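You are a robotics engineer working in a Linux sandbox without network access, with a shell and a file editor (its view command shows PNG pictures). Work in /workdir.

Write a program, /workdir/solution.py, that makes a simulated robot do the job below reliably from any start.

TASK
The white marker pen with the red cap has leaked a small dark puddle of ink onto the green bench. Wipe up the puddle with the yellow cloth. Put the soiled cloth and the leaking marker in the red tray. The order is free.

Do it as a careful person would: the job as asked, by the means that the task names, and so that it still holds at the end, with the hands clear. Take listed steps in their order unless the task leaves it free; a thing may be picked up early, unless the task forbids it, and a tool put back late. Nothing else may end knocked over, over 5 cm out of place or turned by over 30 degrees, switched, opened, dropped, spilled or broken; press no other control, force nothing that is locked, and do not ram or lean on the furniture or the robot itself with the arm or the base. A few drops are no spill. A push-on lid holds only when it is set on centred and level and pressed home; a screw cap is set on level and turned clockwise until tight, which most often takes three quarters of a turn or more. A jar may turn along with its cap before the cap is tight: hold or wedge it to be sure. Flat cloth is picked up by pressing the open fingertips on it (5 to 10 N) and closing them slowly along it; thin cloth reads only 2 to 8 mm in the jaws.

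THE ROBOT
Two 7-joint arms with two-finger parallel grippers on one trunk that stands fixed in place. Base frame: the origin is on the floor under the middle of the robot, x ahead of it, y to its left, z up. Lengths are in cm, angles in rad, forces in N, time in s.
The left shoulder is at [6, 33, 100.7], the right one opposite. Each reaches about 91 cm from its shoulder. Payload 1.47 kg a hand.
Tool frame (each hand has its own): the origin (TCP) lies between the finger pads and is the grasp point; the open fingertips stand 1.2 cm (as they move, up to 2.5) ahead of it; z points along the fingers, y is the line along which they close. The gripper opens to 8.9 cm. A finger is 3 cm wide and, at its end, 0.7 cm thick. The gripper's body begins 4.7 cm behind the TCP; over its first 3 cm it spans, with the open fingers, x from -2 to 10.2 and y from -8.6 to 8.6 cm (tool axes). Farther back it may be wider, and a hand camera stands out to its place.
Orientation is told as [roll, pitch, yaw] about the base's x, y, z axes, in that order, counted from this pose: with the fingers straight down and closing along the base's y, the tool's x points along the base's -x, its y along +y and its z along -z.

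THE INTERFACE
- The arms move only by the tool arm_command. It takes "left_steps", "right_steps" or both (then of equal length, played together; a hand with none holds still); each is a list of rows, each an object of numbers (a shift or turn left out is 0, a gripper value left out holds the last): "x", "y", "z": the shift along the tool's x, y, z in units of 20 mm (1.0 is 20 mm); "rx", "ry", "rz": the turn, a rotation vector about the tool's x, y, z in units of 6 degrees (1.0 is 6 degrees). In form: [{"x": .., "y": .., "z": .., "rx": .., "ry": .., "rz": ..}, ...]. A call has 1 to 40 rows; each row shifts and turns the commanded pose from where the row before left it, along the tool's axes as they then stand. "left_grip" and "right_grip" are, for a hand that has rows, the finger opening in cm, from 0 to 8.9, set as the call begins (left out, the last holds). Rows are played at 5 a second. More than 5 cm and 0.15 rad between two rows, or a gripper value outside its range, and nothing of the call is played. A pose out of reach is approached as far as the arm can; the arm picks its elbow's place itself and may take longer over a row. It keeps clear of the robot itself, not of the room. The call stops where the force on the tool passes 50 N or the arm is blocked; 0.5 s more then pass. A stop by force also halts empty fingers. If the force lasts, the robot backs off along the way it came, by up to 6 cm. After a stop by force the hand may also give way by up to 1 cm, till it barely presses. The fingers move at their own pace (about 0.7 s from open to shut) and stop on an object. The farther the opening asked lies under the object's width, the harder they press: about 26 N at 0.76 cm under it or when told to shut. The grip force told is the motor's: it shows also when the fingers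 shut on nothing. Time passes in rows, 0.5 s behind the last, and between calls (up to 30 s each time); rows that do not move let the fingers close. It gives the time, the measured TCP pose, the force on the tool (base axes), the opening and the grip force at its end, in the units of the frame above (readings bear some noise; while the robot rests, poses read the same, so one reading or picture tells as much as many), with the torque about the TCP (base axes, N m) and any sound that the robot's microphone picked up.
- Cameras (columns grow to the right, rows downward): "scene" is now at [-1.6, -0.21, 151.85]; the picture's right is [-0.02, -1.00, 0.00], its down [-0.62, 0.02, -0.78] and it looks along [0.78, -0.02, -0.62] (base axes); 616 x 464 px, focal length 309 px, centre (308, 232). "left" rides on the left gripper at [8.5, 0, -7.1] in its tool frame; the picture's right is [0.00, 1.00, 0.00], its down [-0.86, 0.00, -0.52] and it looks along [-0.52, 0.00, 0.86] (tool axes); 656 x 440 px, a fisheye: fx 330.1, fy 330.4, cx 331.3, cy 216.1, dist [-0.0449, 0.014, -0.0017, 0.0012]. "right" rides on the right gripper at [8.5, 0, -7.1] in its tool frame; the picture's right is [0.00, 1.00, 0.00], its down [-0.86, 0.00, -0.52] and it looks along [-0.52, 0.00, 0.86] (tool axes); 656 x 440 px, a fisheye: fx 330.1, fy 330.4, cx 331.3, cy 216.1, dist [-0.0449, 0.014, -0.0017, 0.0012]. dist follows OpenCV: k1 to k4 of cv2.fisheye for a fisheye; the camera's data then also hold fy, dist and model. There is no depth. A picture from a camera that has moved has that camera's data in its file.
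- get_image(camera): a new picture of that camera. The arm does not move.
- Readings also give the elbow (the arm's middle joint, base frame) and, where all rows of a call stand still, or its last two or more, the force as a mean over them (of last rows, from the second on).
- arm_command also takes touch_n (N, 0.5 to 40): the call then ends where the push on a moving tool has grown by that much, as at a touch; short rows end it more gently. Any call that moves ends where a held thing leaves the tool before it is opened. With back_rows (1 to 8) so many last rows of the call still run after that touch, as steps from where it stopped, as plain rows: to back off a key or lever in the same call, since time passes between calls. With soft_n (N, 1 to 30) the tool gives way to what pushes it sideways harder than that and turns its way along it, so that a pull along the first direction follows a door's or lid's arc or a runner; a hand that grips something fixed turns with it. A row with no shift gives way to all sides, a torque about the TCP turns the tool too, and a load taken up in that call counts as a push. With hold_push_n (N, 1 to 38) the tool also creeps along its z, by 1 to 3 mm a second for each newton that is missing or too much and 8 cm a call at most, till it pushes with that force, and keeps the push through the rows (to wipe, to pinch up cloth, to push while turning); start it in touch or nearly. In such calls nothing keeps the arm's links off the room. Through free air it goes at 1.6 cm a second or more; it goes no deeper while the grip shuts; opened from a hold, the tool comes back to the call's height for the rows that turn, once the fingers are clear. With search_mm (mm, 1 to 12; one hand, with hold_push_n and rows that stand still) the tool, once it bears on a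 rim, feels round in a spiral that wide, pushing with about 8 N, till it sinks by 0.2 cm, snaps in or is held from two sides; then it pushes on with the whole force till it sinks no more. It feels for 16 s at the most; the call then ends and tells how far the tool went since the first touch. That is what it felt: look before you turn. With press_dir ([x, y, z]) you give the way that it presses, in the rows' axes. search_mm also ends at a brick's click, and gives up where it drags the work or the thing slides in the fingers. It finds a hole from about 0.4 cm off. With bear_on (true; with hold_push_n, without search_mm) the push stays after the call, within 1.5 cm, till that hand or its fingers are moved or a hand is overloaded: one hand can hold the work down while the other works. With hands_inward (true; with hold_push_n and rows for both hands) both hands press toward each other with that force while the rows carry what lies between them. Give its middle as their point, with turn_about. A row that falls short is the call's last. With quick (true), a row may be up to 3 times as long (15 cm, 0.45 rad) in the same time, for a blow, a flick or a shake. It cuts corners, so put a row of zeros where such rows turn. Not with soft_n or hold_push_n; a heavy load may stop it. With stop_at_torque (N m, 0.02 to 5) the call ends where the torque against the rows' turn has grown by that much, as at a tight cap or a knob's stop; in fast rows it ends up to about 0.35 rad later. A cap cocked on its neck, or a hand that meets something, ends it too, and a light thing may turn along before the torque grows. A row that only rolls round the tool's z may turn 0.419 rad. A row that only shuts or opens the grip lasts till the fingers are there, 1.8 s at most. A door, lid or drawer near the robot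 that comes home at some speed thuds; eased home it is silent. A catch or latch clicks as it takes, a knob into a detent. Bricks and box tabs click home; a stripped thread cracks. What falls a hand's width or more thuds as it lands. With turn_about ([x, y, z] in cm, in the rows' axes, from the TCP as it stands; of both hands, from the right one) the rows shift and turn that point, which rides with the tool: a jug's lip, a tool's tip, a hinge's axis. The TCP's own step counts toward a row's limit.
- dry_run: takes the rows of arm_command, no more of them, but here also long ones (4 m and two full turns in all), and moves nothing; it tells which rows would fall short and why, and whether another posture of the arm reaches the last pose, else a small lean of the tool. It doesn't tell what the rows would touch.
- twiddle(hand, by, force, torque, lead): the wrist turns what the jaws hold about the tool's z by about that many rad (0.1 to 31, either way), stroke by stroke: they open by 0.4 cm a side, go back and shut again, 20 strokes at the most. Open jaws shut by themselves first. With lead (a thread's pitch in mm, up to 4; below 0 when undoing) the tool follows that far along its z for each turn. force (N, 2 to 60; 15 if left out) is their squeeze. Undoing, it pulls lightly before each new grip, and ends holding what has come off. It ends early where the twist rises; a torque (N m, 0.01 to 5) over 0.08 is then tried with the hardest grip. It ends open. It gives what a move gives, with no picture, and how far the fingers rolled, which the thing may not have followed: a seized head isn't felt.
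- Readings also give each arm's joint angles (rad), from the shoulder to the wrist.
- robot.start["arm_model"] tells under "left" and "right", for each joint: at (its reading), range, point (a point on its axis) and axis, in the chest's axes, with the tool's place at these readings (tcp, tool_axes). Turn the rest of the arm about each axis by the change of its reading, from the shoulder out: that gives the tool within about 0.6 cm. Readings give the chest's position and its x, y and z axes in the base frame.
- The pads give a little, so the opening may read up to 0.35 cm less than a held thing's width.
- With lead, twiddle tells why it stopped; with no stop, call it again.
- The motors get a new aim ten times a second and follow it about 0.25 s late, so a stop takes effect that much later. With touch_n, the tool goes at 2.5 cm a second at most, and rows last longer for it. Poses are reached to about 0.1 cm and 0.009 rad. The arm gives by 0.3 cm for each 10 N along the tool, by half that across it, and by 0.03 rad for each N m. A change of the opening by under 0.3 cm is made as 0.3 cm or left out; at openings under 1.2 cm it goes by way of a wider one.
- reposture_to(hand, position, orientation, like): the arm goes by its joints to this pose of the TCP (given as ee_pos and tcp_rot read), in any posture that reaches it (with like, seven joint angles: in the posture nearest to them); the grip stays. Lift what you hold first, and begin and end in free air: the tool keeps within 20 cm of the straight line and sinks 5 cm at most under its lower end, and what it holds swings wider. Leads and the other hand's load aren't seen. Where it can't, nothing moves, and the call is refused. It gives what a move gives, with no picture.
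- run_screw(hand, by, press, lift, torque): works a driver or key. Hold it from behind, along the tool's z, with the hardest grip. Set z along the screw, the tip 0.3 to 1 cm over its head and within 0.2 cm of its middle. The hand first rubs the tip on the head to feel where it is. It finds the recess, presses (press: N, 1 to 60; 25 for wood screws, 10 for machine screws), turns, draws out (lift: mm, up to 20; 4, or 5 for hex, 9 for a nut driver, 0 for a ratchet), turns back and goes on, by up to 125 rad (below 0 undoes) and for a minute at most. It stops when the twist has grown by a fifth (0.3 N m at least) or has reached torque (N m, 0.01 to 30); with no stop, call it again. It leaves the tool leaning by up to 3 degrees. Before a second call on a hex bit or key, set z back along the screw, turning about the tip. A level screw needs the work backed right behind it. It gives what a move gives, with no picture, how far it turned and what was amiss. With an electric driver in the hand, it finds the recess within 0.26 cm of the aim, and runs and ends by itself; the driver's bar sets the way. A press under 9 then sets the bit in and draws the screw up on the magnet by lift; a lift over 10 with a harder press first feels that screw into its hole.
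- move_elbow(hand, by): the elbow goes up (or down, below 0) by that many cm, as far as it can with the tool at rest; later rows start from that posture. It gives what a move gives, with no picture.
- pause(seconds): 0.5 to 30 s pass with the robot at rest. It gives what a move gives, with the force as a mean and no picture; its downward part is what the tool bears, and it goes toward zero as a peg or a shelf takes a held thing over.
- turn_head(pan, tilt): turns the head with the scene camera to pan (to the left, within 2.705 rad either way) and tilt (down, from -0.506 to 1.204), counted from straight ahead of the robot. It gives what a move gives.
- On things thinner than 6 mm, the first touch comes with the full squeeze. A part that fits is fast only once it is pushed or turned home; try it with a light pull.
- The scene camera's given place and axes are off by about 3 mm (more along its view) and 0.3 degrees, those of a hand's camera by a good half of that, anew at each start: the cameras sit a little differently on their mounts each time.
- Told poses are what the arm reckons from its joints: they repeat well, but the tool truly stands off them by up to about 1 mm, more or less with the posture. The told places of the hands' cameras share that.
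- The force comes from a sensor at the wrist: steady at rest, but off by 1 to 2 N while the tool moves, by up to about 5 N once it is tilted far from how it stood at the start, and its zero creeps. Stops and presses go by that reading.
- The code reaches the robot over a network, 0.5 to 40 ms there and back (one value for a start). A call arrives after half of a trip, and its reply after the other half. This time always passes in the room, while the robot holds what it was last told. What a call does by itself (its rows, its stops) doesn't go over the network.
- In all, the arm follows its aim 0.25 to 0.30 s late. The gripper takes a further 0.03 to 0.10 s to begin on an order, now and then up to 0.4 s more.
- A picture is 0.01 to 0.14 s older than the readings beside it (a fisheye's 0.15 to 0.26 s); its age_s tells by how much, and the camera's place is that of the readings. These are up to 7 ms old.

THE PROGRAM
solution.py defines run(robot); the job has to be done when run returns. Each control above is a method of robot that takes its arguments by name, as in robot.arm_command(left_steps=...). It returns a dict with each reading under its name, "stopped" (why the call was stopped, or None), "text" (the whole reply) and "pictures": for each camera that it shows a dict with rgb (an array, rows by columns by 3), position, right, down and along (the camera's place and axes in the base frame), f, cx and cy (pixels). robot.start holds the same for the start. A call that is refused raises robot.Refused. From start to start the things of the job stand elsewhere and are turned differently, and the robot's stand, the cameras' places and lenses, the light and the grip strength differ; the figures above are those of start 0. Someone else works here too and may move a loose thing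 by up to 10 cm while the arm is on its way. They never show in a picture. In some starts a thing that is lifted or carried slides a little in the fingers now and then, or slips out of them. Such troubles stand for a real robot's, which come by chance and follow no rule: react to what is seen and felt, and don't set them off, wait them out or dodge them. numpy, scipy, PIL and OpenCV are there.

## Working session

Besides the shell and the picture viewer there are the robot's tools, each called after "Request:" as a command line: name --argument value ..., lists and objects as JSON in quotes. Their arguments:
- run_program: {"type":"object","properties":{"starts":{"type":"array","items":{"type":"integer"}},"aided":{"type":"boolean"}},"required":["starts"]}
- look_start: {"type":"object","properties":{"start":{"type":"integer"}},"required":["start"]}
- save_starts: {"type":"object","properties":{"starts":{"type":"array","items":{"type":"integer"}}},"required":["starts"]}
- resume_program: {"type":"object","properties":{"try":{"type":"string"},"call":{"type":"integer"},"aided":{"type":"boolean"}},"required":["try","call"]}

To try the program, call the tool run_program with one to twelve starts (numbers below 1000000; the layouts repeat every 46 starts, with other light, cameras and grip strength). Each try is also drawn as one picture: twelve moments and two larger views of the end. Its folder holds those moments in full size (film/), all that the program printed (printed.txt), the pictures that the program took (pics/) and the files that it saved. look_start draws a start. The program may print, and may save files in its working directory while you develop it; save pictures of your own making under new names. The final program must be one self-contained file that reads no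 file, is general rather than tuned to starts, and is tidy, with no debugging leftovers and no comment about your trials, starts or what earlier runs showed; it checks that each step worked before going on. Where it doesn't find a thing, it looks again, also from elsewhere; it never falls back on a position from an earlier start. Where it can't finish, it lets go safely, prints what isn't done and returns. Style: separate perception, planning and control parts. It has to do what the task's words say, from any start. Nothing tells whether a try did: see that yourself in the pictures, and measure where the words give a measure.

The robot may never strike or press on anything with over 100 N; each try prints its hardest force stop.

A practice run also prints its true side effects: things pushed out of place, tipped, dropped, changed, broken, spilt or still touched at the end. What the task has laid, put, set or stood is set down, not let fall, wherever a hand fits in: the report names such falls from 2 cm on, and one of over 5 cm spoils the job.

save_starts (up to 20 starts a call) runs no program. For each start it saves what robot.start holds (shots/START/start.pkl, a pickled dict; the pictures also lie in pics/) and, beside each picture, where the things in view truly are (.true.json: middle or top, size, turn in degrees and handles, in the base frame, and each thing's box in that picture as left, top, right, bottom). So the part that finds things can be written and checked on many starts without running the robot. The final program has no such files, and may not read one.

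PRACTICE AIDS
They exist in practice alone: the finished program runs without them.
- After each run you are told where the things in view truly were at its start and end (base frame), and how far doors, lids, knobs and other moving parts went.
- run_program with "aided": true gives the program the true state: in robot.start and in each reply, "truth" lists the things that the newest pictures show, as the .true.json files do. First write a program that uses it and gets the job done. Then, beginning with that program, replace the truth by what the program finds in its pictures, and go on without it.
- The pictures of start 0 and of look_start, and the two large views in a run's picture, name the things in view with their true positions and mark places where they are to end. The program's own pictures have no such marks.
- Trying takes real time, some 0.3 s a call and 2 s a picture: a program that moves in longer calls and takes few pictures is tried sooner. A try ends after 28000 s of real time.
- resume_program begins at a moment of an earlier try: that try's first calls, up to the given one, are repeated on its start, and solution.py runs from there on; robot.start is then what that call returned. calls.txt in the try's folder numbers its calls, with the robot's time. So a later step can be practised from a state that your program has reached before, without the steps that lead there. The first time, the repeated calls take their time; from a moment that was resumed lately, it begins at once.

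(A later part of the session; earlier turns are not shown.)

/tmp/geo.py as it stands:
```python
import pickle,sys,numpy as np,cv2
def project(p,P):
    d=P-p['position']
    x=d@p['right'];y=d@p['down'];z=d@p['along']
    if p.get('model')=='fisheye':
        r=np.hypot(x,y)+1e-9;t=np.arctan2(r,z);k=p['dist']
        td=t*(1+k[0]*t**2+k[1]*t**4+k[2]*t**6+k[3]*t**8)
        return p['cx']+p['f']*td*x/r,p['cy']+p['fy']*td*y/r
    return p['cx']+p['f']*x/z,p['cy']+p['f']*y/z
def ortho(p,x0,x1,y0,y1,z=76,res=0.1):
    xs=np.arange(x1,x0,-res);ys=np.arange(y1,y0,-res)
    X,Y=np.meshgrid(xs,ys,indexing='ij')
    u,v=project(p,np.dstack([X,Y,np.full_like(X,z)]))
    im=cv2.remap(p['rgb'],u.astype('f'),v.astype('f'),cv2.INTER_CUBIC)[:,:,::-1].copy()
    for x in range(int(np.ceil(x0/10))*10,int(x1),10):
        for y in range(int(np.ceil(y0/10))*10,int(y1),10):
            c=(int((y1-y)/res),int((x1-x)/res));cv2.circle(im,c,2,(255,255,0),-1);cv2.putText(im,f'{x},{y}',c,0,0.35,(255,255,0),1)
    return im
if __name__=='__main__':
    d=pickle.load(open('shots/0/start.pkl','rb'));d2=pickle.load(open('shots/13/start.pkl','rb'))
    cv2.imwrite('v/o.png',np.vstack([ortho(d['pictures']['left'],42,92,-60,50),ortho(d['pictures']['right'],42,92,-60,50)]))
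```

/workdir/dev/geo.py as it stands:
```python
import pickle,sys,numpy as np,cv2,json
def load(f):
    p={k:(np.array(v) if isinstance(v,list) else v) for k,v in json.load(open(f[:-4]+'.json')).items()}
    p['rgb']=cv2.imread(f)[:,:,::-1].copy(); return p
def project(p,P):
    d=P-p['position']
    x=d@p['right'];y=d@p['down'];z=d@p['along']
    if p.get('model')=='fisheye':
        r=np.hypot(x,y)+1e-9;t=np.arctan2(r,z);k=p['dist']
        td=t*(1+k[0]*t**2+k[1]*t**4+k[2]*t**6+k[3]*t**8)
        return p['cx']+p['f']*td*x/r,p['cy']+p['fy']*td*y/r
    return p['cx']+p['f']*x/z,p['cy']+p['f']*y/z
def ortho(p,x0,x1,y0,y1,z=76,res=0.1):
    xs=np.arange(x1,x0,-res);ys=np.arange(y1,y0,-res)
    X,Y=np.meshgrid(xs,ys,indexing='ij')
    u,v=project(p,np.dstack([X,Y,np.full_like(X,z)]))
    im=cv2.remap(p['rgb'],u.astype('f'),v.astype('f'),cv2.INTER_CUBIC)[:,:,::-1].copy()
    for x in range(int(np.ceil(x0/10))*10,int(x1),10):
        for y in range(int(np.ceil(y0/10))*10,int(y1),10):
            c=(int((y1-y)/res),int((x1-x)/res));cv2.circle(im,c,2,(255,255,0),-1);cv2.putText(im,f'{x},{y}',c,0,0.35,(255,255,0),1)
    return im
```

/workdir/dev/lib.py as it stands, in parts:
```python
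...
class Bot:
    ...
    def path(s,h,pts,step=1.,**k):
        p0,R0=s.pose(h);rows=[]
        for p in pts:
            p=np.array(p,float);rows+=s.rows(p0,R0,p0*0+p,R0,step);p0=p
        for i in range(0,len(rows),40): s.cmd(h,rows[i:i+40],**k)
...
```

Request:
run_program --starts '[9]' --aided true

```text
start 9: the program ran to its end; ended at 62 s after 35 calls; force stops 0; side effects: none; picture: runs/006_start9/film.png
truly, at the start (base frame, cm): cleaning cloth middle [56.8, 19.8, 76.1], its own corners [[46.7, 27.8, 76.1], [48.7, 10.2, 76.1], [66.3, 12.0, 76.1], [64.4, 29.6, 76.1]], 100% lying open; reject tray middle [70.0, -17.0, 78.7], turned 0.0 degrees; marker pen middle [52.0, -32.0, 76.9], turned -20.0 degrees; lamp bracket middle [58.2, -48.1, 90.0], turned 85.0 degrees; lamp bracket middle [55.4, -49.9, 89.6], turned 83.0 degrees; lamp bracket middle [57.2, -45.6, 84.6], turned 112.0 degrees; lamp bracket middle [59.6, -45.7, 87.4], turned -99.0 degrees; lamp bracket middle [55.5, -48.9, 84.1], turned -45.0 degrees; lamp bracket middle [55.6, -46.2, 83.1], turned -26.0 degrees; lamp bracket middle [60.8, -46.9, 84.1], turned 6.0 degrees; lamp bracket middle [56.5, -53.4, 86.0], turned -24.0 degrees; thumb screw middle [59.8, 0.5, 76.8], turned -10.0 degrees; lamp bracket middle [55.4, -53.8, 85.3], turned -117.0 degrees; lamp bracket middle [67.6, -43.4, 87.5], turned -123.0 degrees; thumb screw middle [62.2, 4.2, 76.8], turned 170.0 degrees; lamp bracket middle [58.3, -46.5, 79.9], turned 26.0 degrees
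truly, at the end (base frame, cm): cleaning cloth middle [56.8, 19.8, 76.1], its own corners [[46.7, 27.8, 76.1], [48.7, 10.2, 76.1], [66.3, 12.0, 76.1], [64.4, 29.6, 76.1]], 100% lying open; reject tray middle [70.0, -17.0, 78.7], turned 0.0 degrees; marker pen middle [52.0, -32.0, 76.9], turned -20.0 degrees; lamp bracket middle [59.3, -45.2, 87.2], turned -114.0 degrees; lamp bracket middle [67.6, -43.4, 87.5], turned -124.0 degrees; lamp bracket middle [58.1, -47.7, 89.8], turned 84.0 degrees; lamp bracket middle [68.9, -45.8, 88.6], turned -76.0 degrees; lamp bracket middle [57.2, -45.6, 84.6], turned 112.0 degrees; lamp bracket middle [62.5, -44.6, 81.4], turned 176.0 degrees; lamp bracket middle [60.8, -46.9, 84.0], turned 6.0 degrees; lamp bracket middle [67.8, -45.8, 84.2], turned -1.0 degrees; lamp bracket middle [55.6, -46.2, 83.1], turned -25.0 degrees; lamp bracket middle [55.3, -50.0, 89.6], turned 83.0 degrees; lamp bracket middle [64.3, -47.5, 84.7], turned -33.0 degrees; lamp bracket middle [68.8, -49.6, 86.5], turned -163.0 degrees; lamp bracket middle [66.1, -48.8, 86.2], turned -71.0 degrees
truly, parts that move: belt stop button slides from 0 (shut) to 4 (open) mm: -0 at the start, -0 to -0 on the way, -0 at the end; belt speed dial turns from -45 (shut) to 45 (open) degrees: 0 at the start, 0 to 0 on the way, 0 at the end; belt start button slides from 0 (shut) to 4 (open) mm: -0 at the start, -0 to -0 on the way, -0 at the end; belt power switch turns from 0 (shut) to 90 (open) degrees: 0 at the start, 0 to 0 on the way, 0 at the end
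ot {'touch_n': 2} []
PROBE -35.2 [61.98, -35.16, 84.29] [0.0, -0.3, 0.3] [0.06, -0.01, -0.01]
39.7 right [62.03, -35.36, 86.06] [-0.002, 0.0, -3.142] F [0.2, 0.2, 0.1] gap 3.15 0.1 stop None {} []
40.7 right [61.96, -30.94, 85.95] [0.0, -0.002, 3.141] F [0.1, -0.4, 0.0] gap 3.15 0.1 stop None {} []
45.5 right [61.99, -30.92, 78.44] [0.0, -0.002, 3.141] F [-0.5, -0.2, 0.4] gap 3.15 0.1 stop stopped in row 22 (right hand): the force on the tool changed by as much as was asked; the commanded pose now lies on the row's line, as far along as the tool got {'touch_n': 2} []
PROBE -31.0 [61.99, -30.92, 78.44] [-0.5, -0.2, 0.4] [0.01, -0.03, -0.01]
46.5 right [61.94, -31.03, 85.99] [0.0, 0.003, 3.142] F [0.0, -1.2, 0.4] gap 3.15 0.0 stop None {} []
47.3 right [62.02, -30.14, 86.02] [0.0, 0.002, -3.141] F [0.0, -0.4, 0.1] gap 3.15 0.0 stop None {} []
51.7 right [62.02, -30.15, 79.21] [0.0, -0.005, -3.142] F [0.2, -0.1, 0.2] gap 3.15 0.0 stop stopped in row 20 (right hand): the force on the tool changed by as much as was asked; the commanded pose now lies on the row's line, as far along as the tool got {'touch_n': 2} []
PROBE -30.2 [62.02, -30.15, 79.21] [0.2, -0.1, 0.2] [0.02, 0.02, -0.02]
52.7 right [61.96, -30.21, 85.95] [0.0, 0.002, -3.14] F [0.3, -0.4, -0.3] gap 3.15 0.0 stop None {} []
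53.5 right [62.02, -29.41, 85.98] [0.0, 0.0, -3.142] F [0.0, -0.3, 0.2] gap 3.15 0.0 stop None {} []
55.8 right [62.05, -29.46, 83.12] [0.0, 0.0, -3.142] F [-0.1, -0.4, -0.1] gap 3.15 0.1 stop stopped in row 9 (right hand): the force on the tool changed by as much as was asked; the commanded pose now lies on the row's line, as far along as the tool got {'touch_n': 2} []
PROBE -29.4 [62.05, -29.46, 83.12] [-0.1, -0.4, -0.1] [0.07, -0.01, -0.02]
56.6 right [61.93, -29.34, 86.05] [0.0, 0.0, 3.142] F [0.0, -0.2, 0.2] gap 3.15 0.0 stop None {} []
57.3 right [62.09, -28.58, 85.98] [0.0, 0.0, -3.14] F [0.2, -0.3, 0.5] gap 3.15 0.0 stop None {} []
59.3 right [62.09, -28.63, 83.87] [0.0, 0.0, -3.141] F [-0.5, -1.0, 0.8] gap 3.15 0.1 stop stopped in row 7 (right hand): the force on the tool changed by as much as was asked; the commanded pose now lies on the row's line, as far along as the tool got {'touch_n': 2} []
PROBE -28.6 [62.09, -28.63, 83.87] [-0.5, -1.0, 0.8] [0.03, -0.02, -0.01]
60.1 right [61.95, -28.61, 85.99] [0.0, 0.0, -3.141] F [-0.3, -0.7, 0.0] gap 3.15 0.1 stop None {} []
61.6 right [62.01, -29.9, 100.11] [0.0, 0.002, -3.14] F [-0.2, 0.0, -0.1] gap 3.15 0.1 stop None {} []
```

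```bash
cd /workdir; grep PROBE runs/006_start9/printed.txt; python3 - <<'E'
import sys; sys.path.insert(0,'dev')
from geo import *
import glob
fs=sorted(glob.glob('runs/006_start9/pics/*.png'))[3:]
cv2.imwrite('v/z.png',np.hstack([ortho(load(f),48,75,-50,-22,z=z,res=0.05) for f,z in zip(fs,(83.5,81.5,83.5))]))
E
```

```text
PROBE -32.6 [62.14, -32.52, 78.47] [-0.6, -0.2, 0.5] [0.02, -0.03, 0.0]
PROBE -33.1 [62.04, -33.15, 78.46] [-0.3, -0.3, 0.8] [0.02, 0.04, 0.01]
PROBE -33.6 [62.02, -33.55, 79.22] [0.0, -0.1, 0.1] [0.04, 0.0, -0.02]
PROBE -34.4 [61.97, -34.36, 79.74] [0.1, 0.0, 0.0] [0.03, 0.01, -0.01]
PROBE -35.2 [61.98, -35.16, 84.29] [0.0, -0.3, 0.3] [0.06, -0.01, -0.01]
PROBE -31.0 [61.99, -30.92, 78.44] [-0.5, -0.2, 0.4] [0.01, -0.03, -0.01]
PROBE -30.2 [62.02, -30.15, 79.21] [0.2, -0.1, 0.2] [0.02, 0.02, -0.02]
PROBE -29.4 [62.05, -29.46, 83.12] [-0.1, -0.4, -0.1] [0.07, -0.01, -0.02]
PROBE -28.6 [62.09, -28.63, 83.87] [-0.5, -1.0, 0.8] [0.03, -0.02, -0.01]
```

View /workdir/v/z.png

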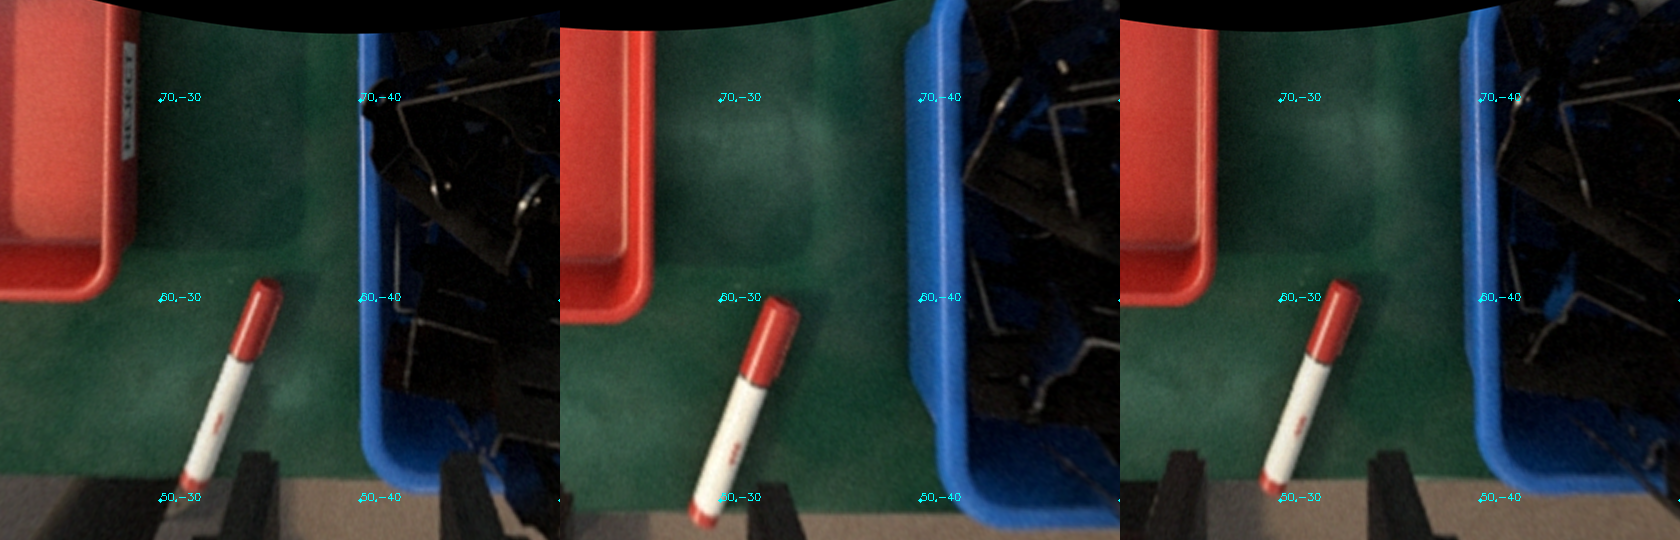

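```bash
cd /workdir; cat > dev/stats.py <<'E'
import sys; sys.path.insert(0,'dev')
from geo import *
import glob,os
def truth(s):
    th={}
    for f in glob.glob(f'shots/{s}/pics/*.true.json'):
        for t in json.load(open(f))['things']: th[t['name']]=t
    return th
if __name__=='__main__':
  acc={}
  for s in range(34):
    th=truth(s)
    if not th: continue
    d=pickle.load(open(f'shots/{s}/start.pkl','rb'))
    c=np.array(th['cleaning cloth']['centre']);m=np.array(th['marker pen']['centre']);a=np.radians(th['marker pen']['yaw']);u=np.array([np.cos(a),np.sin(a),0])
    t=np.array(th['reject tray']['centre']);off=c-[61.8,19.8,76.1]
    pts={'cloth':c+[-5,0,0],'cap':m+4.3*u,'body':m-0*u+[0,0,.3],'tray':t+[-3,0,-2],'puddle':off+[58.5,-8.5,76],'bench':off+[54,-2,76],'bench2':off+[54,5,76],'bin':off+[56,-46,81],'card':off+[135,10,76],'floor':off+[40,-10,76]}
    for cam in ('right','scene'):
        p=d['pictures'][cam]; im=cv2.GaussianBlur(p['rgb'],(0,0),.8); hsv=cv2.cvtColor(im,cv2.COLOR_RGB2HSV)
        for k,P in pts.items():
            x,y=project(p,P);x=int(round(x));y=int(round(y))
            if 0<=x<im.shape[1] and 0<=y<im.shape[0]: acc.setdefault((k,cam),[]).append(tuple(int(v) for v in hsv[y,x]))
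  for k,v in sorted(acc.items()): print(k,' '.join('%d/%d/%d'%x for x in v))
E
python3 dev/stats.py
```

```text
('bench', 'right') 77/79/107 76/81/135 71/89/83 73/85/111 79/80/115 71/79/106 77/81/110 77/87/112 73/85/105 75/82/96 73/76/114 81/81/120 75/69/118 75/84/112 75/94/87 71/71/122 74/83/110 73/59/160 75/77/136 73/80/111 68/67/129 77/96/104 73/62/169
('bench', 'scene') 78/106/77 72/95/83 71/89/89 69/81/91 74/96/85 71/92/91 71/101/71 73/92/86 74/92/78 72/85/81 70/98/81 76/91/90 70/98/81 67/86/77 73/89/83 72/92/72 71/82/100 68/79/100 70/93/85 71/101/78 71/102/80 72/91/84 71/90/88 71/101/73
('bench2', 'right') 77/75/129 76/77/145 72/88/87 73/81/113 79/79/119 69/77/106 76/85/114 75/84/115 74/82/112 76/81/97 74/73/119 82/78/128 76/67/129 76/79/123 77/98/94 70/69/129 75/79/113 72/54/155 77/71/148 73/82/115 66/59/133 79/90/128 72/57/170 52/60/158
('bench2', 'scene') 79/117/76 73/101/83 72/99/85 71/87/91 75/99/85 72/96/90 72/99/72 73/100/87 75/102/75 72/92/86 71/97/87 76/97/87 71/104/83 69/89/77 75/101/81 72/106/70 73/96/96 68/83/98 71/102/85 72/111/78 72/100/79 72/95/86 72/101/88 74/94/84
('bin', 'right') 106/216/66 106/208/71 105/233/59 106/159/53 105/230/71 15/46/33 106/203/68 8/32/32 106/236/81 15/54/19 105/217/54 105/229/59 105/217/61 106/233/59 105/233/70 106/185/66 12/39/33 106/223/71 106/211/76 106/181/79 105/229/59 105/233/68 105/189/85
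('bin', 'scene') 106/236/53 107/209/67 106/229/68 106/227/72 106/223/80 10/18/42 106/216/66 10/24/32 107/229/77 106/215/64 107/221/89 106/225/77 106/214/69 106/220/65 106/228/66 106/228/56 105/177/46 106/220/88 107/211/70 106/205/61 105/16/32 107/232/66 105/220/72 106/187/79
('body', 'right') 11/23/155 28/19/255 23/21/215 29/20/255 18/33/231 18/41/253 23/14/169 26/20/219 18/38/224 19/52/215 20/39/190 21/33/204 20/34/248 23/28/193 28/24/254 25/25/254 22/18/212 22/26/212 17/42/250 19/17/205 18/58/224 21/32/183 90/1/254 25/17/251
('body', 'scene') 105/9/111 18/21/179 21/25/243 26/26/233 22/24/240 19/43/243 33/22/114 20/31/225 25/23/191 20/37/240 21/29/236 19/32/230 24/33/239 17/51/251 29/36/171 30/18/215 17/24/200 27/11/245 22/44/252 50/7/103 20/41/225 21/33/218 30/11/254 21/21/202
('cap', 'right') 2/184/191 2/177/228 2/179/111 3/174/215 1/171/163 2/185/201 1/171/116 2/168/208 2/173/147 2/191/148 2/193/98 2/180/160 3/178/190 2/140/135 2/172/212 2/170/225 1/117/144 2/157/184 2/186/207 1/154/161 3/193/165 2/190/133 3/190/253 2/177/213
('cap', 'scene') 3/151/155 2/141/136 18/29/133 4/145/229 2/161/189 3/186/160 2/123/95 2/176/151 2/150/150 3/179/165 2/171/164 2/177/170 2/165/195 3/171/118 4/162/164 3/169/180 2/117/139 2/160/233 3/180/197 2/146/91 3/184/150 2/179/147 2/181/235 1/163/163
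('card', 'right') 9/64/40 16/27/122 21/38/68 19/23/122 20/55/42 16/40/121 19/119/45 13/20/114 23/22/105 19/39/92 21/38/47 16/128/34 27/28/81 23/28/36 16/89/43 27/34/83 18/36/121 18/87/38 16/56/109 18/40/109 25/42/36 16/138/48 40/18/42
('card', 'scene') 95/28/55 21/42/61 21/37/48 17/92/78 30/5/55 17/33/54 19/31/116 20/42/55 24/28/46 19/60/60 18/61/54 30/4/59 21/49/52 15/43/48 90/5/49 30/11/46 15/38/68 16/83/74 21/58/57 30/21/48 18/61/50 19/65/63 17/31/58 16/95/62
('cloth', 'right') 21/175/214 22/162/240 22/170/193 22/169/233 21/166/216 21/165/245 22/170/210 22/157/235 21/166/231 22/165/204 21/160/213 22/170/191 20/170/221 22/170/188 22/172/216 21/177/238 22/164/222 22/149/229 21/174/229 21/170/249 21/170/216 23/168/219 23/165/255 22/164/135
('cloth', 'scene') 24/175/189 22/185/222 22/182/226 19/136/45 22/175/229 21/185/244 22/190/201 15/20/50 22/183/197 22/183/216 22/185/234 22/177/217 22/186/224 21/189/214 22/183/213 22/186/184 22/160/183 21/185/252 22/187/230 22/188/221 22/185/218 22/183/238 21/186/244 22/192/219
('floor', 'right') 18/51/50 13/34/68 13/52/44 17/45/51 15/48/53 15/59/61 19/35/59 15/43/59 18/58/57 17/51/45 15/36/71 19/43/48 12/50/66 23/44/46 19/42/49 14/56/68 13/42/54 16/38/74 11/49/57 15/37/69 17/60/60 24/25/51 15/61/84
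('floor', 'scene') 30/20/39 17/50/46 17/51/45 16/57/49 18/53/48 17/46/50 15/59/43 15/52/49 17/49/47 21/54/47 15/53/48 17/38/47 20/52/44 13/71/50 13/50/46 20/41/37 15/48/53 16/61/54 15/61/50 15/54/47 13/52/44 15/53/48 15/58/53 15/12/44
('puddle', 'right') 45/64/16 15/5/105 24/85/15 30/67/19 30/45/17 25/77/20 0/3/83 24/67/19 21/81/22 30/68/15 30/10/78 23/68/15 10/9/85 42/85/15 23/51/20 18/16/156 24/67/19 15/76/27 25/67/23 0/0/157 15/70/29 45/57/18 14/95/35 26/82/25
('puddle', 'scene') 75/96/16 73/119/45 68/78/39 25/81/19 36/67/19 50/77/20 70/118/26 45/77/20 30/68/15 30/60/17 42/75/17 45/51/20 51/89/20 45/90/17 64/82/25 64/93/22 53/62/33 23/85/24 60/93/22 72/117/50 45/73/14 36/75/17 40/81/19 48/80/16
('tray', 'right') 1/144/172 1/142/198 2/147/154 2/151/201 1/165/206 1/158/179 2/162/178 1/146/189 2/155/212 1/143/159 1/161/171 0/135/155 1/159/168 2/153/157 1/142/182 2/159/191 2/141/194 2/161/197 1/155/191 1/160/182 2/160/171 1/135/177 2/158/223 2/167/202
('tray', 'scene') 0/129/156 2/161/225 2/135/163 2/161/216 1/164/222 1/163/205 2/167/194 1/151/184 1/149/164 2/156/190 2/165/220 0/138/188 2/159/185 2/164/168 1/141/166 2/151/152 2/149/230 2/156/221 1/158/199 2/170/200 2/160/186 2/155/187 1/159/199 2/174/180
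```

```bash
cd /workdir; mkdir -p src; cat > src/a_head.py <<'E'
"""Wipe up the ink with the cloth; put the cloth and the marker in the red tray.

Perception flattens camera pictures onto level planes and finds the things by
colour and size. Planning chooses hand poses that are in reach and clear of the
containers. Control turns poses into arm rows. The job ties these together and
checks every step. Lengths are in cm, angles in rad, all in the base frame.
"""
from dataclasses import dataclass, replace
from itertools import combinations, product

import cv2
import numpy as np
from scipy import ndimage
from scipy.spatial.transform import Rotation

TRAY_LENGTH, TRAY_WIDTH, TRAY_HEIGHT = 22.0, 19.0, 5.5
TRAY_WALL, TRAY_FLOOR = 1.2, 0.3
BIN_HEIGHT, BIN_LIP, BIN_HEAP = 7.5, 0.4, 17.0
MARKER_LENGTH, MARKER_RADIUS, MARKER_BODY_SHIFT = 13.5, 0.9, 1.9
FINGERTIP = 2.45
UP = np.array([0.0, 0.0, 1.0])


def heading(angle):
    return np.array([np.cos(angle), np.sin(angle)])


def bearing(vector):
    return float(np.arctan2(vector[1], vector[0]))


def at_height(xy, z):
    return np.array([xy[0], xy[1], z], float)


def distance(a, b):
    return float(np.linalg.norm(np.subtract(a, b)))


E
cat > src/b_perception.py <<'E'
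# ---------------------------------------------------------------- perception

class Grid:
    """A level raster whose columns run along x and whose rows run along y."""

    def __init__(self, centre, half, cell):
        self.cell = cell
        self.origin = np.subtract(centre, half).astype(float)
        columns, rows = (2 * np.broadcast_to(half, 2) / cell).astype(int) + 1
        self.shape = (rows, columns)
        self.xy = self.world(np.dstack(np.meshgrid(np.arange(columns), np.arange(rows))))

    def world(self, index):
        return self.origin + np.asarray(index, float) * self.cell

    def sample(self, layer, xy):
        index = np.moveaxis((np.asarray(xy) - self.origin) / self.cell, -1, 0)
        values = ndimage.map_coordinates(np.asarray(layer, np.float32), index[::-1].reshape(2, -1),
                                         order=1, mode='nearest')
        return values.reshape(index.shape[1:])

    def signed_distance(self, mask):
        """Distance to the mask's edge, negative inside it."""
        def depth(area):
            return np.maximum(cv2.distanceTransform(area.astype(np.uint8), cv2.DIST_L2, 5) - 0.5, 0)
        return np.clip((depth(~mask) - depth(mask)) * self.cell, -99, 99)

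    def grown(self, mask, by):
        return self.signed_distance(mask) <= by

    def area(self, mask):
        return float(np.count_nonzero(mask)) * self.cell ** 2

    def blobs(self, mask, least, most=np.inf):
        count, labels, stats, _ = cv2.connectedComponentsWithStats(mask.astype(np.uint8))
        areas = stats[:, cv2.CC_STAT_AREA] * self.cell ** 2
        return [labels == i for i in range(1, count) if least <= areas[i] <= most]


WORK_AREA = Grid((58.0, 0.0), (46.0, 66.0), 0.25)


class Colours:
    """Colour classes of a picture."""

    def __init__(self, rgb, seen):
        red, green, blue = np.moveaxis(rgb.astype(np.float32), -1, 0)
        hue, saturation, value = np.moveaxis(cv2.cvtColor(rgb, cv2.COLOR_RGB2HSV), -1, 0)
        self.seen = seen
        self.value = value
        self.greenness = green - red
        self.green = (green - red > np.maximum(8, 0.09 * green)) & (blue < 1.08 * green)
        self.red = ((hue <= 8) | (hue >= 172)) & (saturation > 100) & (value > 40)
        self.blue = (hue > 98) & (hue < 120) & (saturation > 130) & (value > 30)
        self.yellow = (hue >= 16) & (hue <= 32) & (saturation > 85) & (value > 60)
        self.bright_yellow = self.yellow & (hue >= 19) & (saturation > 135)
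        self.white = (saturation < 75) & (value > 90) & (green - red < 0.05 * green)
        self.dark = seen & (value < 45) & ~self.green & ~self.red & ~self.blue


class View:
    """A picture with the place and lens of its camera."""

    def __init__(self, picture):
        self.camera = picture
        self.rgb = cv2.GaussianBlur(np.ascontiguousarray(picture['rgb'], np.uint8), (0, 0), 0.7)
        self.position = np.array(picture['position'], float)
        self.axes = np.array([picture['right'], picture['down'], picture['along']], float)

    def project(self, points):
        camera = self.camera
        x, y, z = np.moveaxis((points - self.position) @ self.axes.T, -1, 0)
        radius = np.hypot(x, y) + 1e-9
        angle = np.arctan2(radius, z)
        if camera.get('model') == 'fisheye':
            bent = angle * np.polyval([*camera['dist'][::-1], 1.0], angle ** 2)
        else:
            bent = np.tan(np.minimum(angle, 1.2))
        column = camera['cx'] + camera['f'] * bent * x / radius
        row = camera['cy'] + camera.get('fy', camera['f']) * bent * y / radius
        column[angle > 1.03] = -9
        return column.astype(np.float32), row.astype(np.float32)

    def flatten(self, grid, z):
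        """The picture as it falls on the level plane at height z."""
        column, row = self.project(np.dstack([grid.xy, np.full(grid.shape, z)]))
        rows, columns = self.rgb.shape[:2]
        seen = (column >= 0) & (column <= columns - 1) & (row >= 0) & (row <= rows - 1)
        rgb = cv2.remap(self.rgb, column, row, cv2.INTER_LINEAR)
        rgb[~seen] = 0
        return Colours(rgb, seen)


@dataclass
class Tray:
    centre: np.ndarray
    angle: float

    def signed_distance(self, xy):
        """Distance to the rim's outer edge, negative inside it."""
        axes = np.array([heading(self.angle), heading(self.angle + np.pi / 2)])
        beyond = np.abs((xy - self.centre) @ axes.T) - (TRAY_LENGTH / 2, TRAY_WIDTH / 2)
        return np.linalg.norm(np.maximum(beyond, 0), axis=-1) + np.minimum(beyond.max(-1), 0)


@dataclass
class Marker:
    centre: np.ndarray
    angle: float

    def along(self, offsets):
        """Points on the axis; the cap lies at positive offsets."""
        return self.centre + np.multiply.outer(offsets, heading(self.angle))


@dataclass
class Patch:
    """Something flat on the bench, as the points that it covers."""
    points: np.ndarray
    cell: float

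    @property
    def centre(self):
        return self.points.mean(0)

    @property
    def area(self):
        return len(self.points) * self.cell ** 2

    def mask(self, grid):
        index = np.rint((self.points - grid.origin) / grid.cell).astype(int)
        index = index[((index >= 0) & (index < grid.shape[::-1])).all(1)]
        mask = np.zeros(grid.shape, bool)
        mask[index[:, 1], index[:, 0]] = True
        return grid.grown(mask, self.cell / 2)


def convex_fill(mask):
    filled = np.zeros(mask.shape, np.uint8)
    if mask.any():
        cv2.fillConvexPoly(filled, cv2.convexHull(cv2.findNonZero(mask.astype(np.uint8))), 1)
    return filled > 0


def find_bench_height(views):
    """The height at which the views agree best on where the bench is bare."""
    def agreement(grid, z):
        flats = [view.flatten(grid, z) for view in views]
        same = differing = 0
        for a, b in combinations(flats, 2):
            same += np.count_nonzero(a.bright_yellow & b.bright_yellow)
            differing += np.count_nonzero(a.bright_yellow & b.green | a.green & b.bright_yellow)
        return same / (same + differing + 30 / grid.cell ** 2)

    coarse = Grid((58.0, 0.0), (46.0, 66.0), 1.0)
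    rough = max(np.arange(55.0, 96.0, 1.5), key=lambda z: agreement(coarse, z))
    fine = Grid((58.0, 0.0), (46.0, 66.0), 0.4)
    height = max(rough + np.arange(-1.5, 1.6, 0.25), key=lambda z: agreement(fine, z))
    return float(height) if agreement(fine, height) > 0.5 else None


def find_tray(views, bench):
    """Fits the rim's rectangle to what is red both at rim height and at the bench."""
    grid = WORK_AREA
    red, bare = np.zeros(grid.shape, bool), np.zeros(grid.shape, bool)
    for view in views:
        rim, foot = view.flatten(grid, bench + TRAY_HEIGHT), view.flatten(grid, bench)
        red |= rim.red & grid.grown(foot.red, 1.0)
        bare |= rim.green | grid.grown(foot.green, -1.0)
    blobs = grid.blobs(red & ~bare, 40)
    if not blobs:
        return None
    evidence = np.where(bare, -1.0, red).astype(np.float32)
    middle = grid.xy[max(blobs, key=np.count_nonzero)].mean(0)
    local = Grid((0.0, 0.0), 24.0, 0.25)
    box = (int(TRAY_LENGTH / local.cell) + 1, int(TRAY_WIDTH / local.cell) + 1)

    def fit(angle):
        axes = np.array([heading(angle), heading(angle + np.pi / 2)])
        score = cv2.blur(grid.sample(evidence, middle + local.xy @ axes), box, borderType=cv2.BORDER_CONSTANT)
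        best = local.xy[score >= score.max() - 0.002].mean(0)
        return float(score.max()), Tray(middle + best @ axes, angle)

    _, rough = max(map(fit, np.radians(np.arange(0, 180, 6))), key=lambda pair: pair[0])
    score, tray = max(map(fit, rough.angle + np.radians(np.arange(-4, 5))), key=lambda pair: pair[0])
    return tray if score > 0.42 else None


def find_bins(view, bench):
    """The footprint of the blue bins on WORK_AREA."""
    def silhouette(z):
        blue = view.flatten(WORK_AREA, z).blue
        return convex_fill(np.any(WORK_AREA.blobs(blue, 12) or [blue & False], axis=0))
    return silhouette(bench + BIN_HEIGHT) & WORK_AREA.grown(silhouette(bench), BIN_LIP)


def find_marker(view, z, tray=None):
    """A white barrel whose axis lies at height z, with a red cap at one end."""
    flat = view.flatten(WORK_AREA, z)
    found = []
    for blob in WORK_AREA.blobs(flat.white, 4, 24):
        grid = Grid(WORK_AREA.xy[blob].mean(0), 11.0, 0.1)
        found.append(measure_marker(grid, view.flatten(grid, z), tray))
    found = [pair for pair in found if pair]
    return max(found, key=lambda pair: pair[0])[1] if found else None


def measure_marker(grid, flat, tray):
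    """Score and pose of the white blob in the middle of the grid, if it is the marker."""
    middle = grid.xy.mean((0, 1))
    blobs = grid.blobs(ndimage.binary_fill_holes(flat.white), 4, 24)
    if not blobs:
        return None
    points = min((grid.xy[blob] for blob in blobs), key=lambda p: distance(p.mean(0), middle))
    centre = points.mean(0)
    spread, axes = np.linalg.eigh(np.cov(points.T))
    width, length = np.sqrt(12 * spread)
    if not (5.5 < length < 9.5 and 1.0 < width < 2.7):
        return None
    across, along = axes.T

    def share(layer, lengthwise, sideways):
        spots = [centre + a * along + b * across for a, b in product(lengthwise, sideways)]
        return float(grid.sample(layer, np.array(spots)).mean())

    def cap_likeness(side):
        stretch = side * (length / 2 + np.linspace(1.2, 3.8, 8))
        return share(flat.red, stretch, (-0.3, 0, 0.3)), share(flat.red, stretch, (-1.8, 1.8))

    side = max((1, -1), key=lambda s: np.dot(cap_likeness(s), (1, -0.6)))
    cap, red_beside_cap = cap_likeness(side)
    in_tray = tray is not None and tray.signed_distance(centre) < -2.0
    red_beside_barrel = share(flat.red, np.linspace(-3, 3, 7), (-1.6, 1.6))
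    if cap < 0.6 or (not in_tray and max(red_beside_cap, red_beside_barrel) > 0.55):
        return None
    shift = 0.0 if in_tray else MARKER_BODY_SHIFT
    return cap - 0.2 * abs(length - 7.7), Marker(centre + side * along * shift, bearing(side * along))


def find_cloth(view, z):
    """The largest piece of yellow that is cloth-sized."""
    flat = view.flatten(WORK_AREA, z)
    blobs = [blob for blob in WORK_AREA.blobs(flat.yellow, 30, 600) if flat.bright_yellow[blob].mean() > 0.4]
    if not blobs:
        return None
    return Patch(WORK_AREA.xy[max(blobs, key=np.count_nonzero)], WORK_AREA.cell)


def find_blots(view, bench):
    """Compact, partly black islands in the green that have the size of a puddle."""
    grid = WORK_AREA
    flat = view.flatten(grid, bench)
    blots = []
    for blob in grid.blobs(ndimage.binary_fill_holes(flat.green) & ~flat.green, 5, 32):
        blob = ndimage.binary_fill_holes(blob)
        coloured = flat.red | flat.blue | flat.bright_yellow
        if (flat.dark[blob].mean() > 0.15 and coloured[blob].mean() < 0.1
                and grid.signed_distance(blob).min() < -1.15):
            blots.append(blob)
    return blots


def find_puddle(views, bench):
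    """The blot that two views show in the same place, as only a flat one does."""
    best, puddle = 0.62, None
    for first, second in combinations([find_blots(view, bench) for view in views], 2):
        for a, b in product(first, second):
            overlap = np.count_nonzero(a & b) / np.count_nonzero(a | b)
            if overlap > best:
                best, puddle = overlap, Patch(WORK_AREA.xy[a | b], WORK_AREA.cell)
    return puddle


def find_bare_bench(views, bench):
    """Where on WORK_AREA some view shows only bench or cloth."""
    flats = [view.flatten(WORK_AREA, bench) for view in views]
    bare = np.any([flat.green | flat.bright_yellow for flat in flats], axis=0)
    return ~np.any(WORK_AREA.blobs(~bare, 1.5), axis=0)


def find_ink(view, bench, puddle):
    """The ink that is left about the puddle's place; None if that place is hidden."""
    grid = Grid(puddle.centre, 7.0, 0.08)
    flat = view.flatten(grid, bench)
    zone = grid.grown(puddle.mask(grid), 1.5)
    if not flat.seen[zone].all() or (flat.yellow | flat.red)[zone].mean() > 0.1:
        return None
    surroundings = cv2.medianBlur(np.ascontiguousarray(flat.value), 31)
    ink = zone & (flat.dark | (flat.value < 0.72 * surroundings))
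    return Patch(grid.xy[ink], grid.cell)


E
cat > dev/tp.py <<'E'
import sys,time,pickle,numpy as np
sys.path.insert(0,'dev')
from stats import truth
exec(open('src/a_head.py').read()+open('src/b_perception.py').read())
for s in range(34):
    d=pickle.load(open(f'shots/{s}/start.pkl','rb')); th=truth(s)
    V={k:View(p) for k,p in d['pictures'].items()}
    t0=time.time();z=find_bench_height(list(V.values()));t1=time.time()
    tr=find_tray(list(V.values()),76);t2=time.time()
    out=f'{s} z={z} tray '+(f"{(tr.centre-(th['reject tray']['centre'][:2] if th else 0)).round(1)} {np.degrees(tr.angle):.0f}" if tr else 'None')
    for k,v in V.items():
        m=find_marker(v,76.9,tr)
        out+=f' | {k[0]} '+(f"{(m.centre-(th['marker pen']['centre'][:2] if th else 0)).round(1)} {(np.degrees(m.angle)-(th['marker pen']['yaw'] if th else 0)+180)%360-180:.0f}" if m else '-')
        c=find_cloth(v,76.1)
        out+=' c'+(f"{c.area:.0f}" if c else '-')+' b%d'%len(find_blots(v,76))
    p=find_puddle(list(V.values()),76)
    out+=' pud '+(f"{(p.centre-(np.array(th['cleaning cloth']['centre'][:2])-[61.8,19.8] if th else 0)).round(1)} {p.area:.0f}" if p else '-')
    print(out,'%.1f %.1f %.1f'%(t1-t0,t2-t1,time.time()-t2))
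E
python3 dev/tp.py
```

```text
0 z=76.5 tray [ 0.6 -0.1] -2 | s - c211 b0 | r [ 1.1 -0.4] -1 c325 b1 | l - c327 b1 pud [58.7 -7.9] 13 0.2 0.1 0.3
1 z=75.5 tray [-0.2 -0.2] 0 | s [1.1 1. ] -3 c345 b0 | r [1.1 0. ] -0 c326 b1 | l [0.2 0. ] -3 c329 b1 pud [58.8 -8.1] 12 0.2 0.1 0.3
2 z=75.75 tray [ 0.5 -0.1] 0 | s - c178 b0 | r [ 0.5 -0.2] -3 c323 b1 | l - c336 b1 pud [59.1 -8.1] 11 0.2 0.1 0.3
3 z=76.25 tray [ 75.2 -11.9] 0 | s [ 67.8 -27.6] -20 c339 b0 | r - c346 b1 | l [ 67.6 -28. ] -23 c327 b1 pud [58.9 -2.9] 12 0.2 0.1 0.2
4 z=76.75 tray [ 70.2 -22.1] 1 | s [ 52.1 -22.8] -162 c298 b1 | r [ 51.5 -22.7] -161 c338 b1 | l [ 51.4 -22.8] -162 c330 b1 pud [ 54.1 -13.2] 12 0.2 0.1 0.2
5 z=76.25 tray [-0.3  0.2] 0 | s - c230 b0 | r [0.3 0.3] -1 c334 b1 | l - c326 b0 pud - 0.2 0.1 0.2
6 z=75.75 tray [ 75.  -17.1] -1 | s [ 59.7 -29.5] -83 c321 b1 | r [ 59.6 -29.7] -84 c337 b1 | l [ 59.8 -29.9] -83 c327 b1 pud [58.9 -8.1] 12 0.2 0.1 0.3
7 z=76.25 tray [ 0.1 -0.2] 87 | s [ 0.5 -0.8] 2 c229 b0 | r [ 0.2 -0.6] 1 c337 b1 | l [ 0.4 -1.1] -0 c330 b1 pud [58.8 -8.3] 11 0.2 0.1 0.3
8 z=76.0 tray [ 0.1 -0.1] -1 | s [0.4 0.4] 3 c284 b0 | r [-0.1 -0.4] 1 c342 b1 | l [-0.  -0.8] 2 c339 b1 pud [58.9 -8.1] 10 0.2 0.1 0.3
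9 z=76.0 tray [0.2 0.1] -1 | s [0.6 0.7] -1 c354 b1 | r [0.3 0.4] -0 c341 b1 | l [-0.2  0.1] -2 c330 b1 pud [59.1 -7.7] 11 0.2 0.1 0.3
10 z=76.0 tray [-0.1 -0.1] 0 | s [ 0.4 -1.1] 2 c82 b0 | r [-0.5 -0.3] 1 c332 b1 | l - c339 b1 pud - 0.2 0.1 0.3
11 z=76.25 tray [-0.2  0.1] -1 | s [ 0.5 -1.2] 1 c327 b0 | r [ 0.2 -0.2] 1 c320 b1 | l [ 0.3 -0.6] -0 c337 b1 pud [58.8 -7.7] 11 0.2 0.1 0.3
12 z=76.0 tray [ 0.1 -0.1] 0 | s - c320 b0 | r [0.3 0. ] -0 c344 b1 | l [ 0.2 -0.4] 2 c332 b1 pud [58.9 -8.2] 10 0.2 0.1 0.3
13 z=75.75 tray [ 69.7 -12.3] -1 | s [ 53.2 -27.5] 146 c312 b0 | r [ 52.1 -28.7] 146 c327 b1 | l [ 52.5 -28.4] 143 c329 b1 pud [53.7 -3.3] 12 0.2 0.1 0.3
14 z=76.5 tray [-0.2  0.2] -1 | s [-0.2  0.4] 1 c336 b0 | r [0.4 0.2] 1 c346 b1 | l - c329 b0 pud - 0.2 0.1 0.3
15 z=76.25 tray [ 80.5 -17.1] -1 | s - c316 b0 | r [ 60.4 -29.8] 71 c349 b1 | l - c335 b0 pud - 0.2 0.1 0.3
16 z=76.75 tray [-0.3 -0.3] 0 | s - c271 b0 | r [-0.4 -0.4] -0 c334 b1 | l [-0.6 -0.9] 3 c327 b1 pud [58.7 -8.4] 11 0.2 0.1 0.3
17 z=76.75 tray [ 75.  -22.4] -1 | s [ 56.3 -26.8] -172 c328 b0 | r [ 55.9 -26.5] -171 c342 b1 | l - c324 b1 pud [ 58.8 -13.2] 12 0.2 0.1 0.3
18 z=76.0 tray [ 0.2 -0. ] 0 | s [0.3 0.4] -2 c290 b0 | r [ 0.5 -0.2] -1 c344 b1 | l - c317 b1 pud [59. -8.] 12 0.2 0.1 0.3
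19 z=76.5 tray [ 0.8 -0.1] 0 | s [ 1.3 -0.6] -2 c328 b1 | r [0.9 0. ] -0 c338 b1 | l - c339 b1 pud [59.2 -8. ] 12 0.2 0.1 0.3
20 z=76.0 tray [ 0.6 -0.3] 0 | s [ 1.6 -0.8] -0 c338 b0 | r [ 1.1 -0.2] 0 c250 b1 | l [ 0.6 -0.4] -0 c334 b1 pud [59.2 -8.2] 11 0.2 0.1 0.3
21 z=76.5 tray [0.  0.1] 0 | s [ 1.1 -0.2] -1 c336 b1 | r [ 0.3 -0.1] 0 c342 b1 | l - c327 b1 pud [58.8 -8. ] 12 0.2 0.1 0.3
22 z=76.25 tray [ 75.2 -17.1] -1 | s [ 64.3 -34.3] 5 c347 b0 | r [ 63.6 -34.5] 7 c341 b1 | l - c333 b1 pud [58.9 -8. ] 13 0.2 0.1 0.3
23 z=76.25 tray [-0.2  0.1] -1 | s - c217 b0 | r - c331 b1 | l - c277 b1 pud [58.6 -8. ] 11 0.2 0.1 0.3
24 z=76.5 tray [-0.2 -0.1] 0 | s [-0.2  0.1] -2 c227 b0 | r [0.1 0.1] -0 c346 b1 | l - c337 b0 pud - 0.2 0.1 0.3
25 z=76.75 tray [0.1 0.1] -1 | s - c321 b0 | r [-0.2 -0.1] -1 c350 b1 | l [-0.6 -0.4] 1 c339 b1 pud [58.8 -8.1] 12 0.2 0.1 0.3
26 z=75.75 tray [ 0.5 -0.1] -1 | s [ 2.6 -0.5] 1 c319 b0 | r [ 0.6 -0.7] 0 c331 b1 | l [ 1.  -0.6] -1 c324 b1 pud [58.8 -8.2] 11 0.2 0.1 0.3
27 z=76.25 tray [ 70.4 -12.1] -1 | s - c342 b0 | r [ 67.8 -27.9] 163 c332 b1 | l [ 67.9 -28.1] 162 c334 b1 pud [54.1 -3.1] 12 0.2 0.1 0.3
28 z=76.25 tray [ 75.1 -16.9] -1 | s [ 64.4 -32.4] -147 c340 b0 | r [ 64.6 -33.1] -145 c340 b1 | l - c330 b1 pud [58.9 -8.1] 12 0.2 0.1 0.3
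29 z=76.25 tray [ 0.1 -0. ] 0 | s [ 0.4 -0.1] 1 c331 b0 | r [0.1 0. ] -0 c345 b1 | l [ 0.1 -0.4] 0 c321 b0 pud - 0.2 0.1 0.3
30 z=76.75 tray [ 0.3 -0.1] 0 | s [ 0.1 -0.1] 1 c278 b1 | r [ 0.5 -0.2] 0 c291 b1 | l [ 0.1 -0.8] 1 c335 b1 pud [58.8 -8.2] 12 0.2 0.1 0.3
31 z=77.0 tray [ 0.1 -0. ] 0 | s [ 1.1 -0.2] -2 c297 b1 | r [ 1.1 -0.5] 0 c346 b1 | l [ 1.  -0.6] -5 c335 b1 pud [59.1 -8.3] 11 0.2 0.1 0.3
32 z=76.0 tray [-0.3 -0.3] 0 | s [0.1 0.5] -1 c336 b0 | r [-0.1  0.3] -0 c112 b0 | l - c246 b1 pud - 0.2 0.1 0.3
33 z=76.0 tray [ 75.4 -17. ] 0 | s [ 53.2 -24.1] 91 c341 b0 | r [ 52.8 -24.6] 89 c340 b1 | l [ 52.4 -25. ] 91 c330 b1 pud [58.9 -8. ] 12 0.2 0.1 0.3
```

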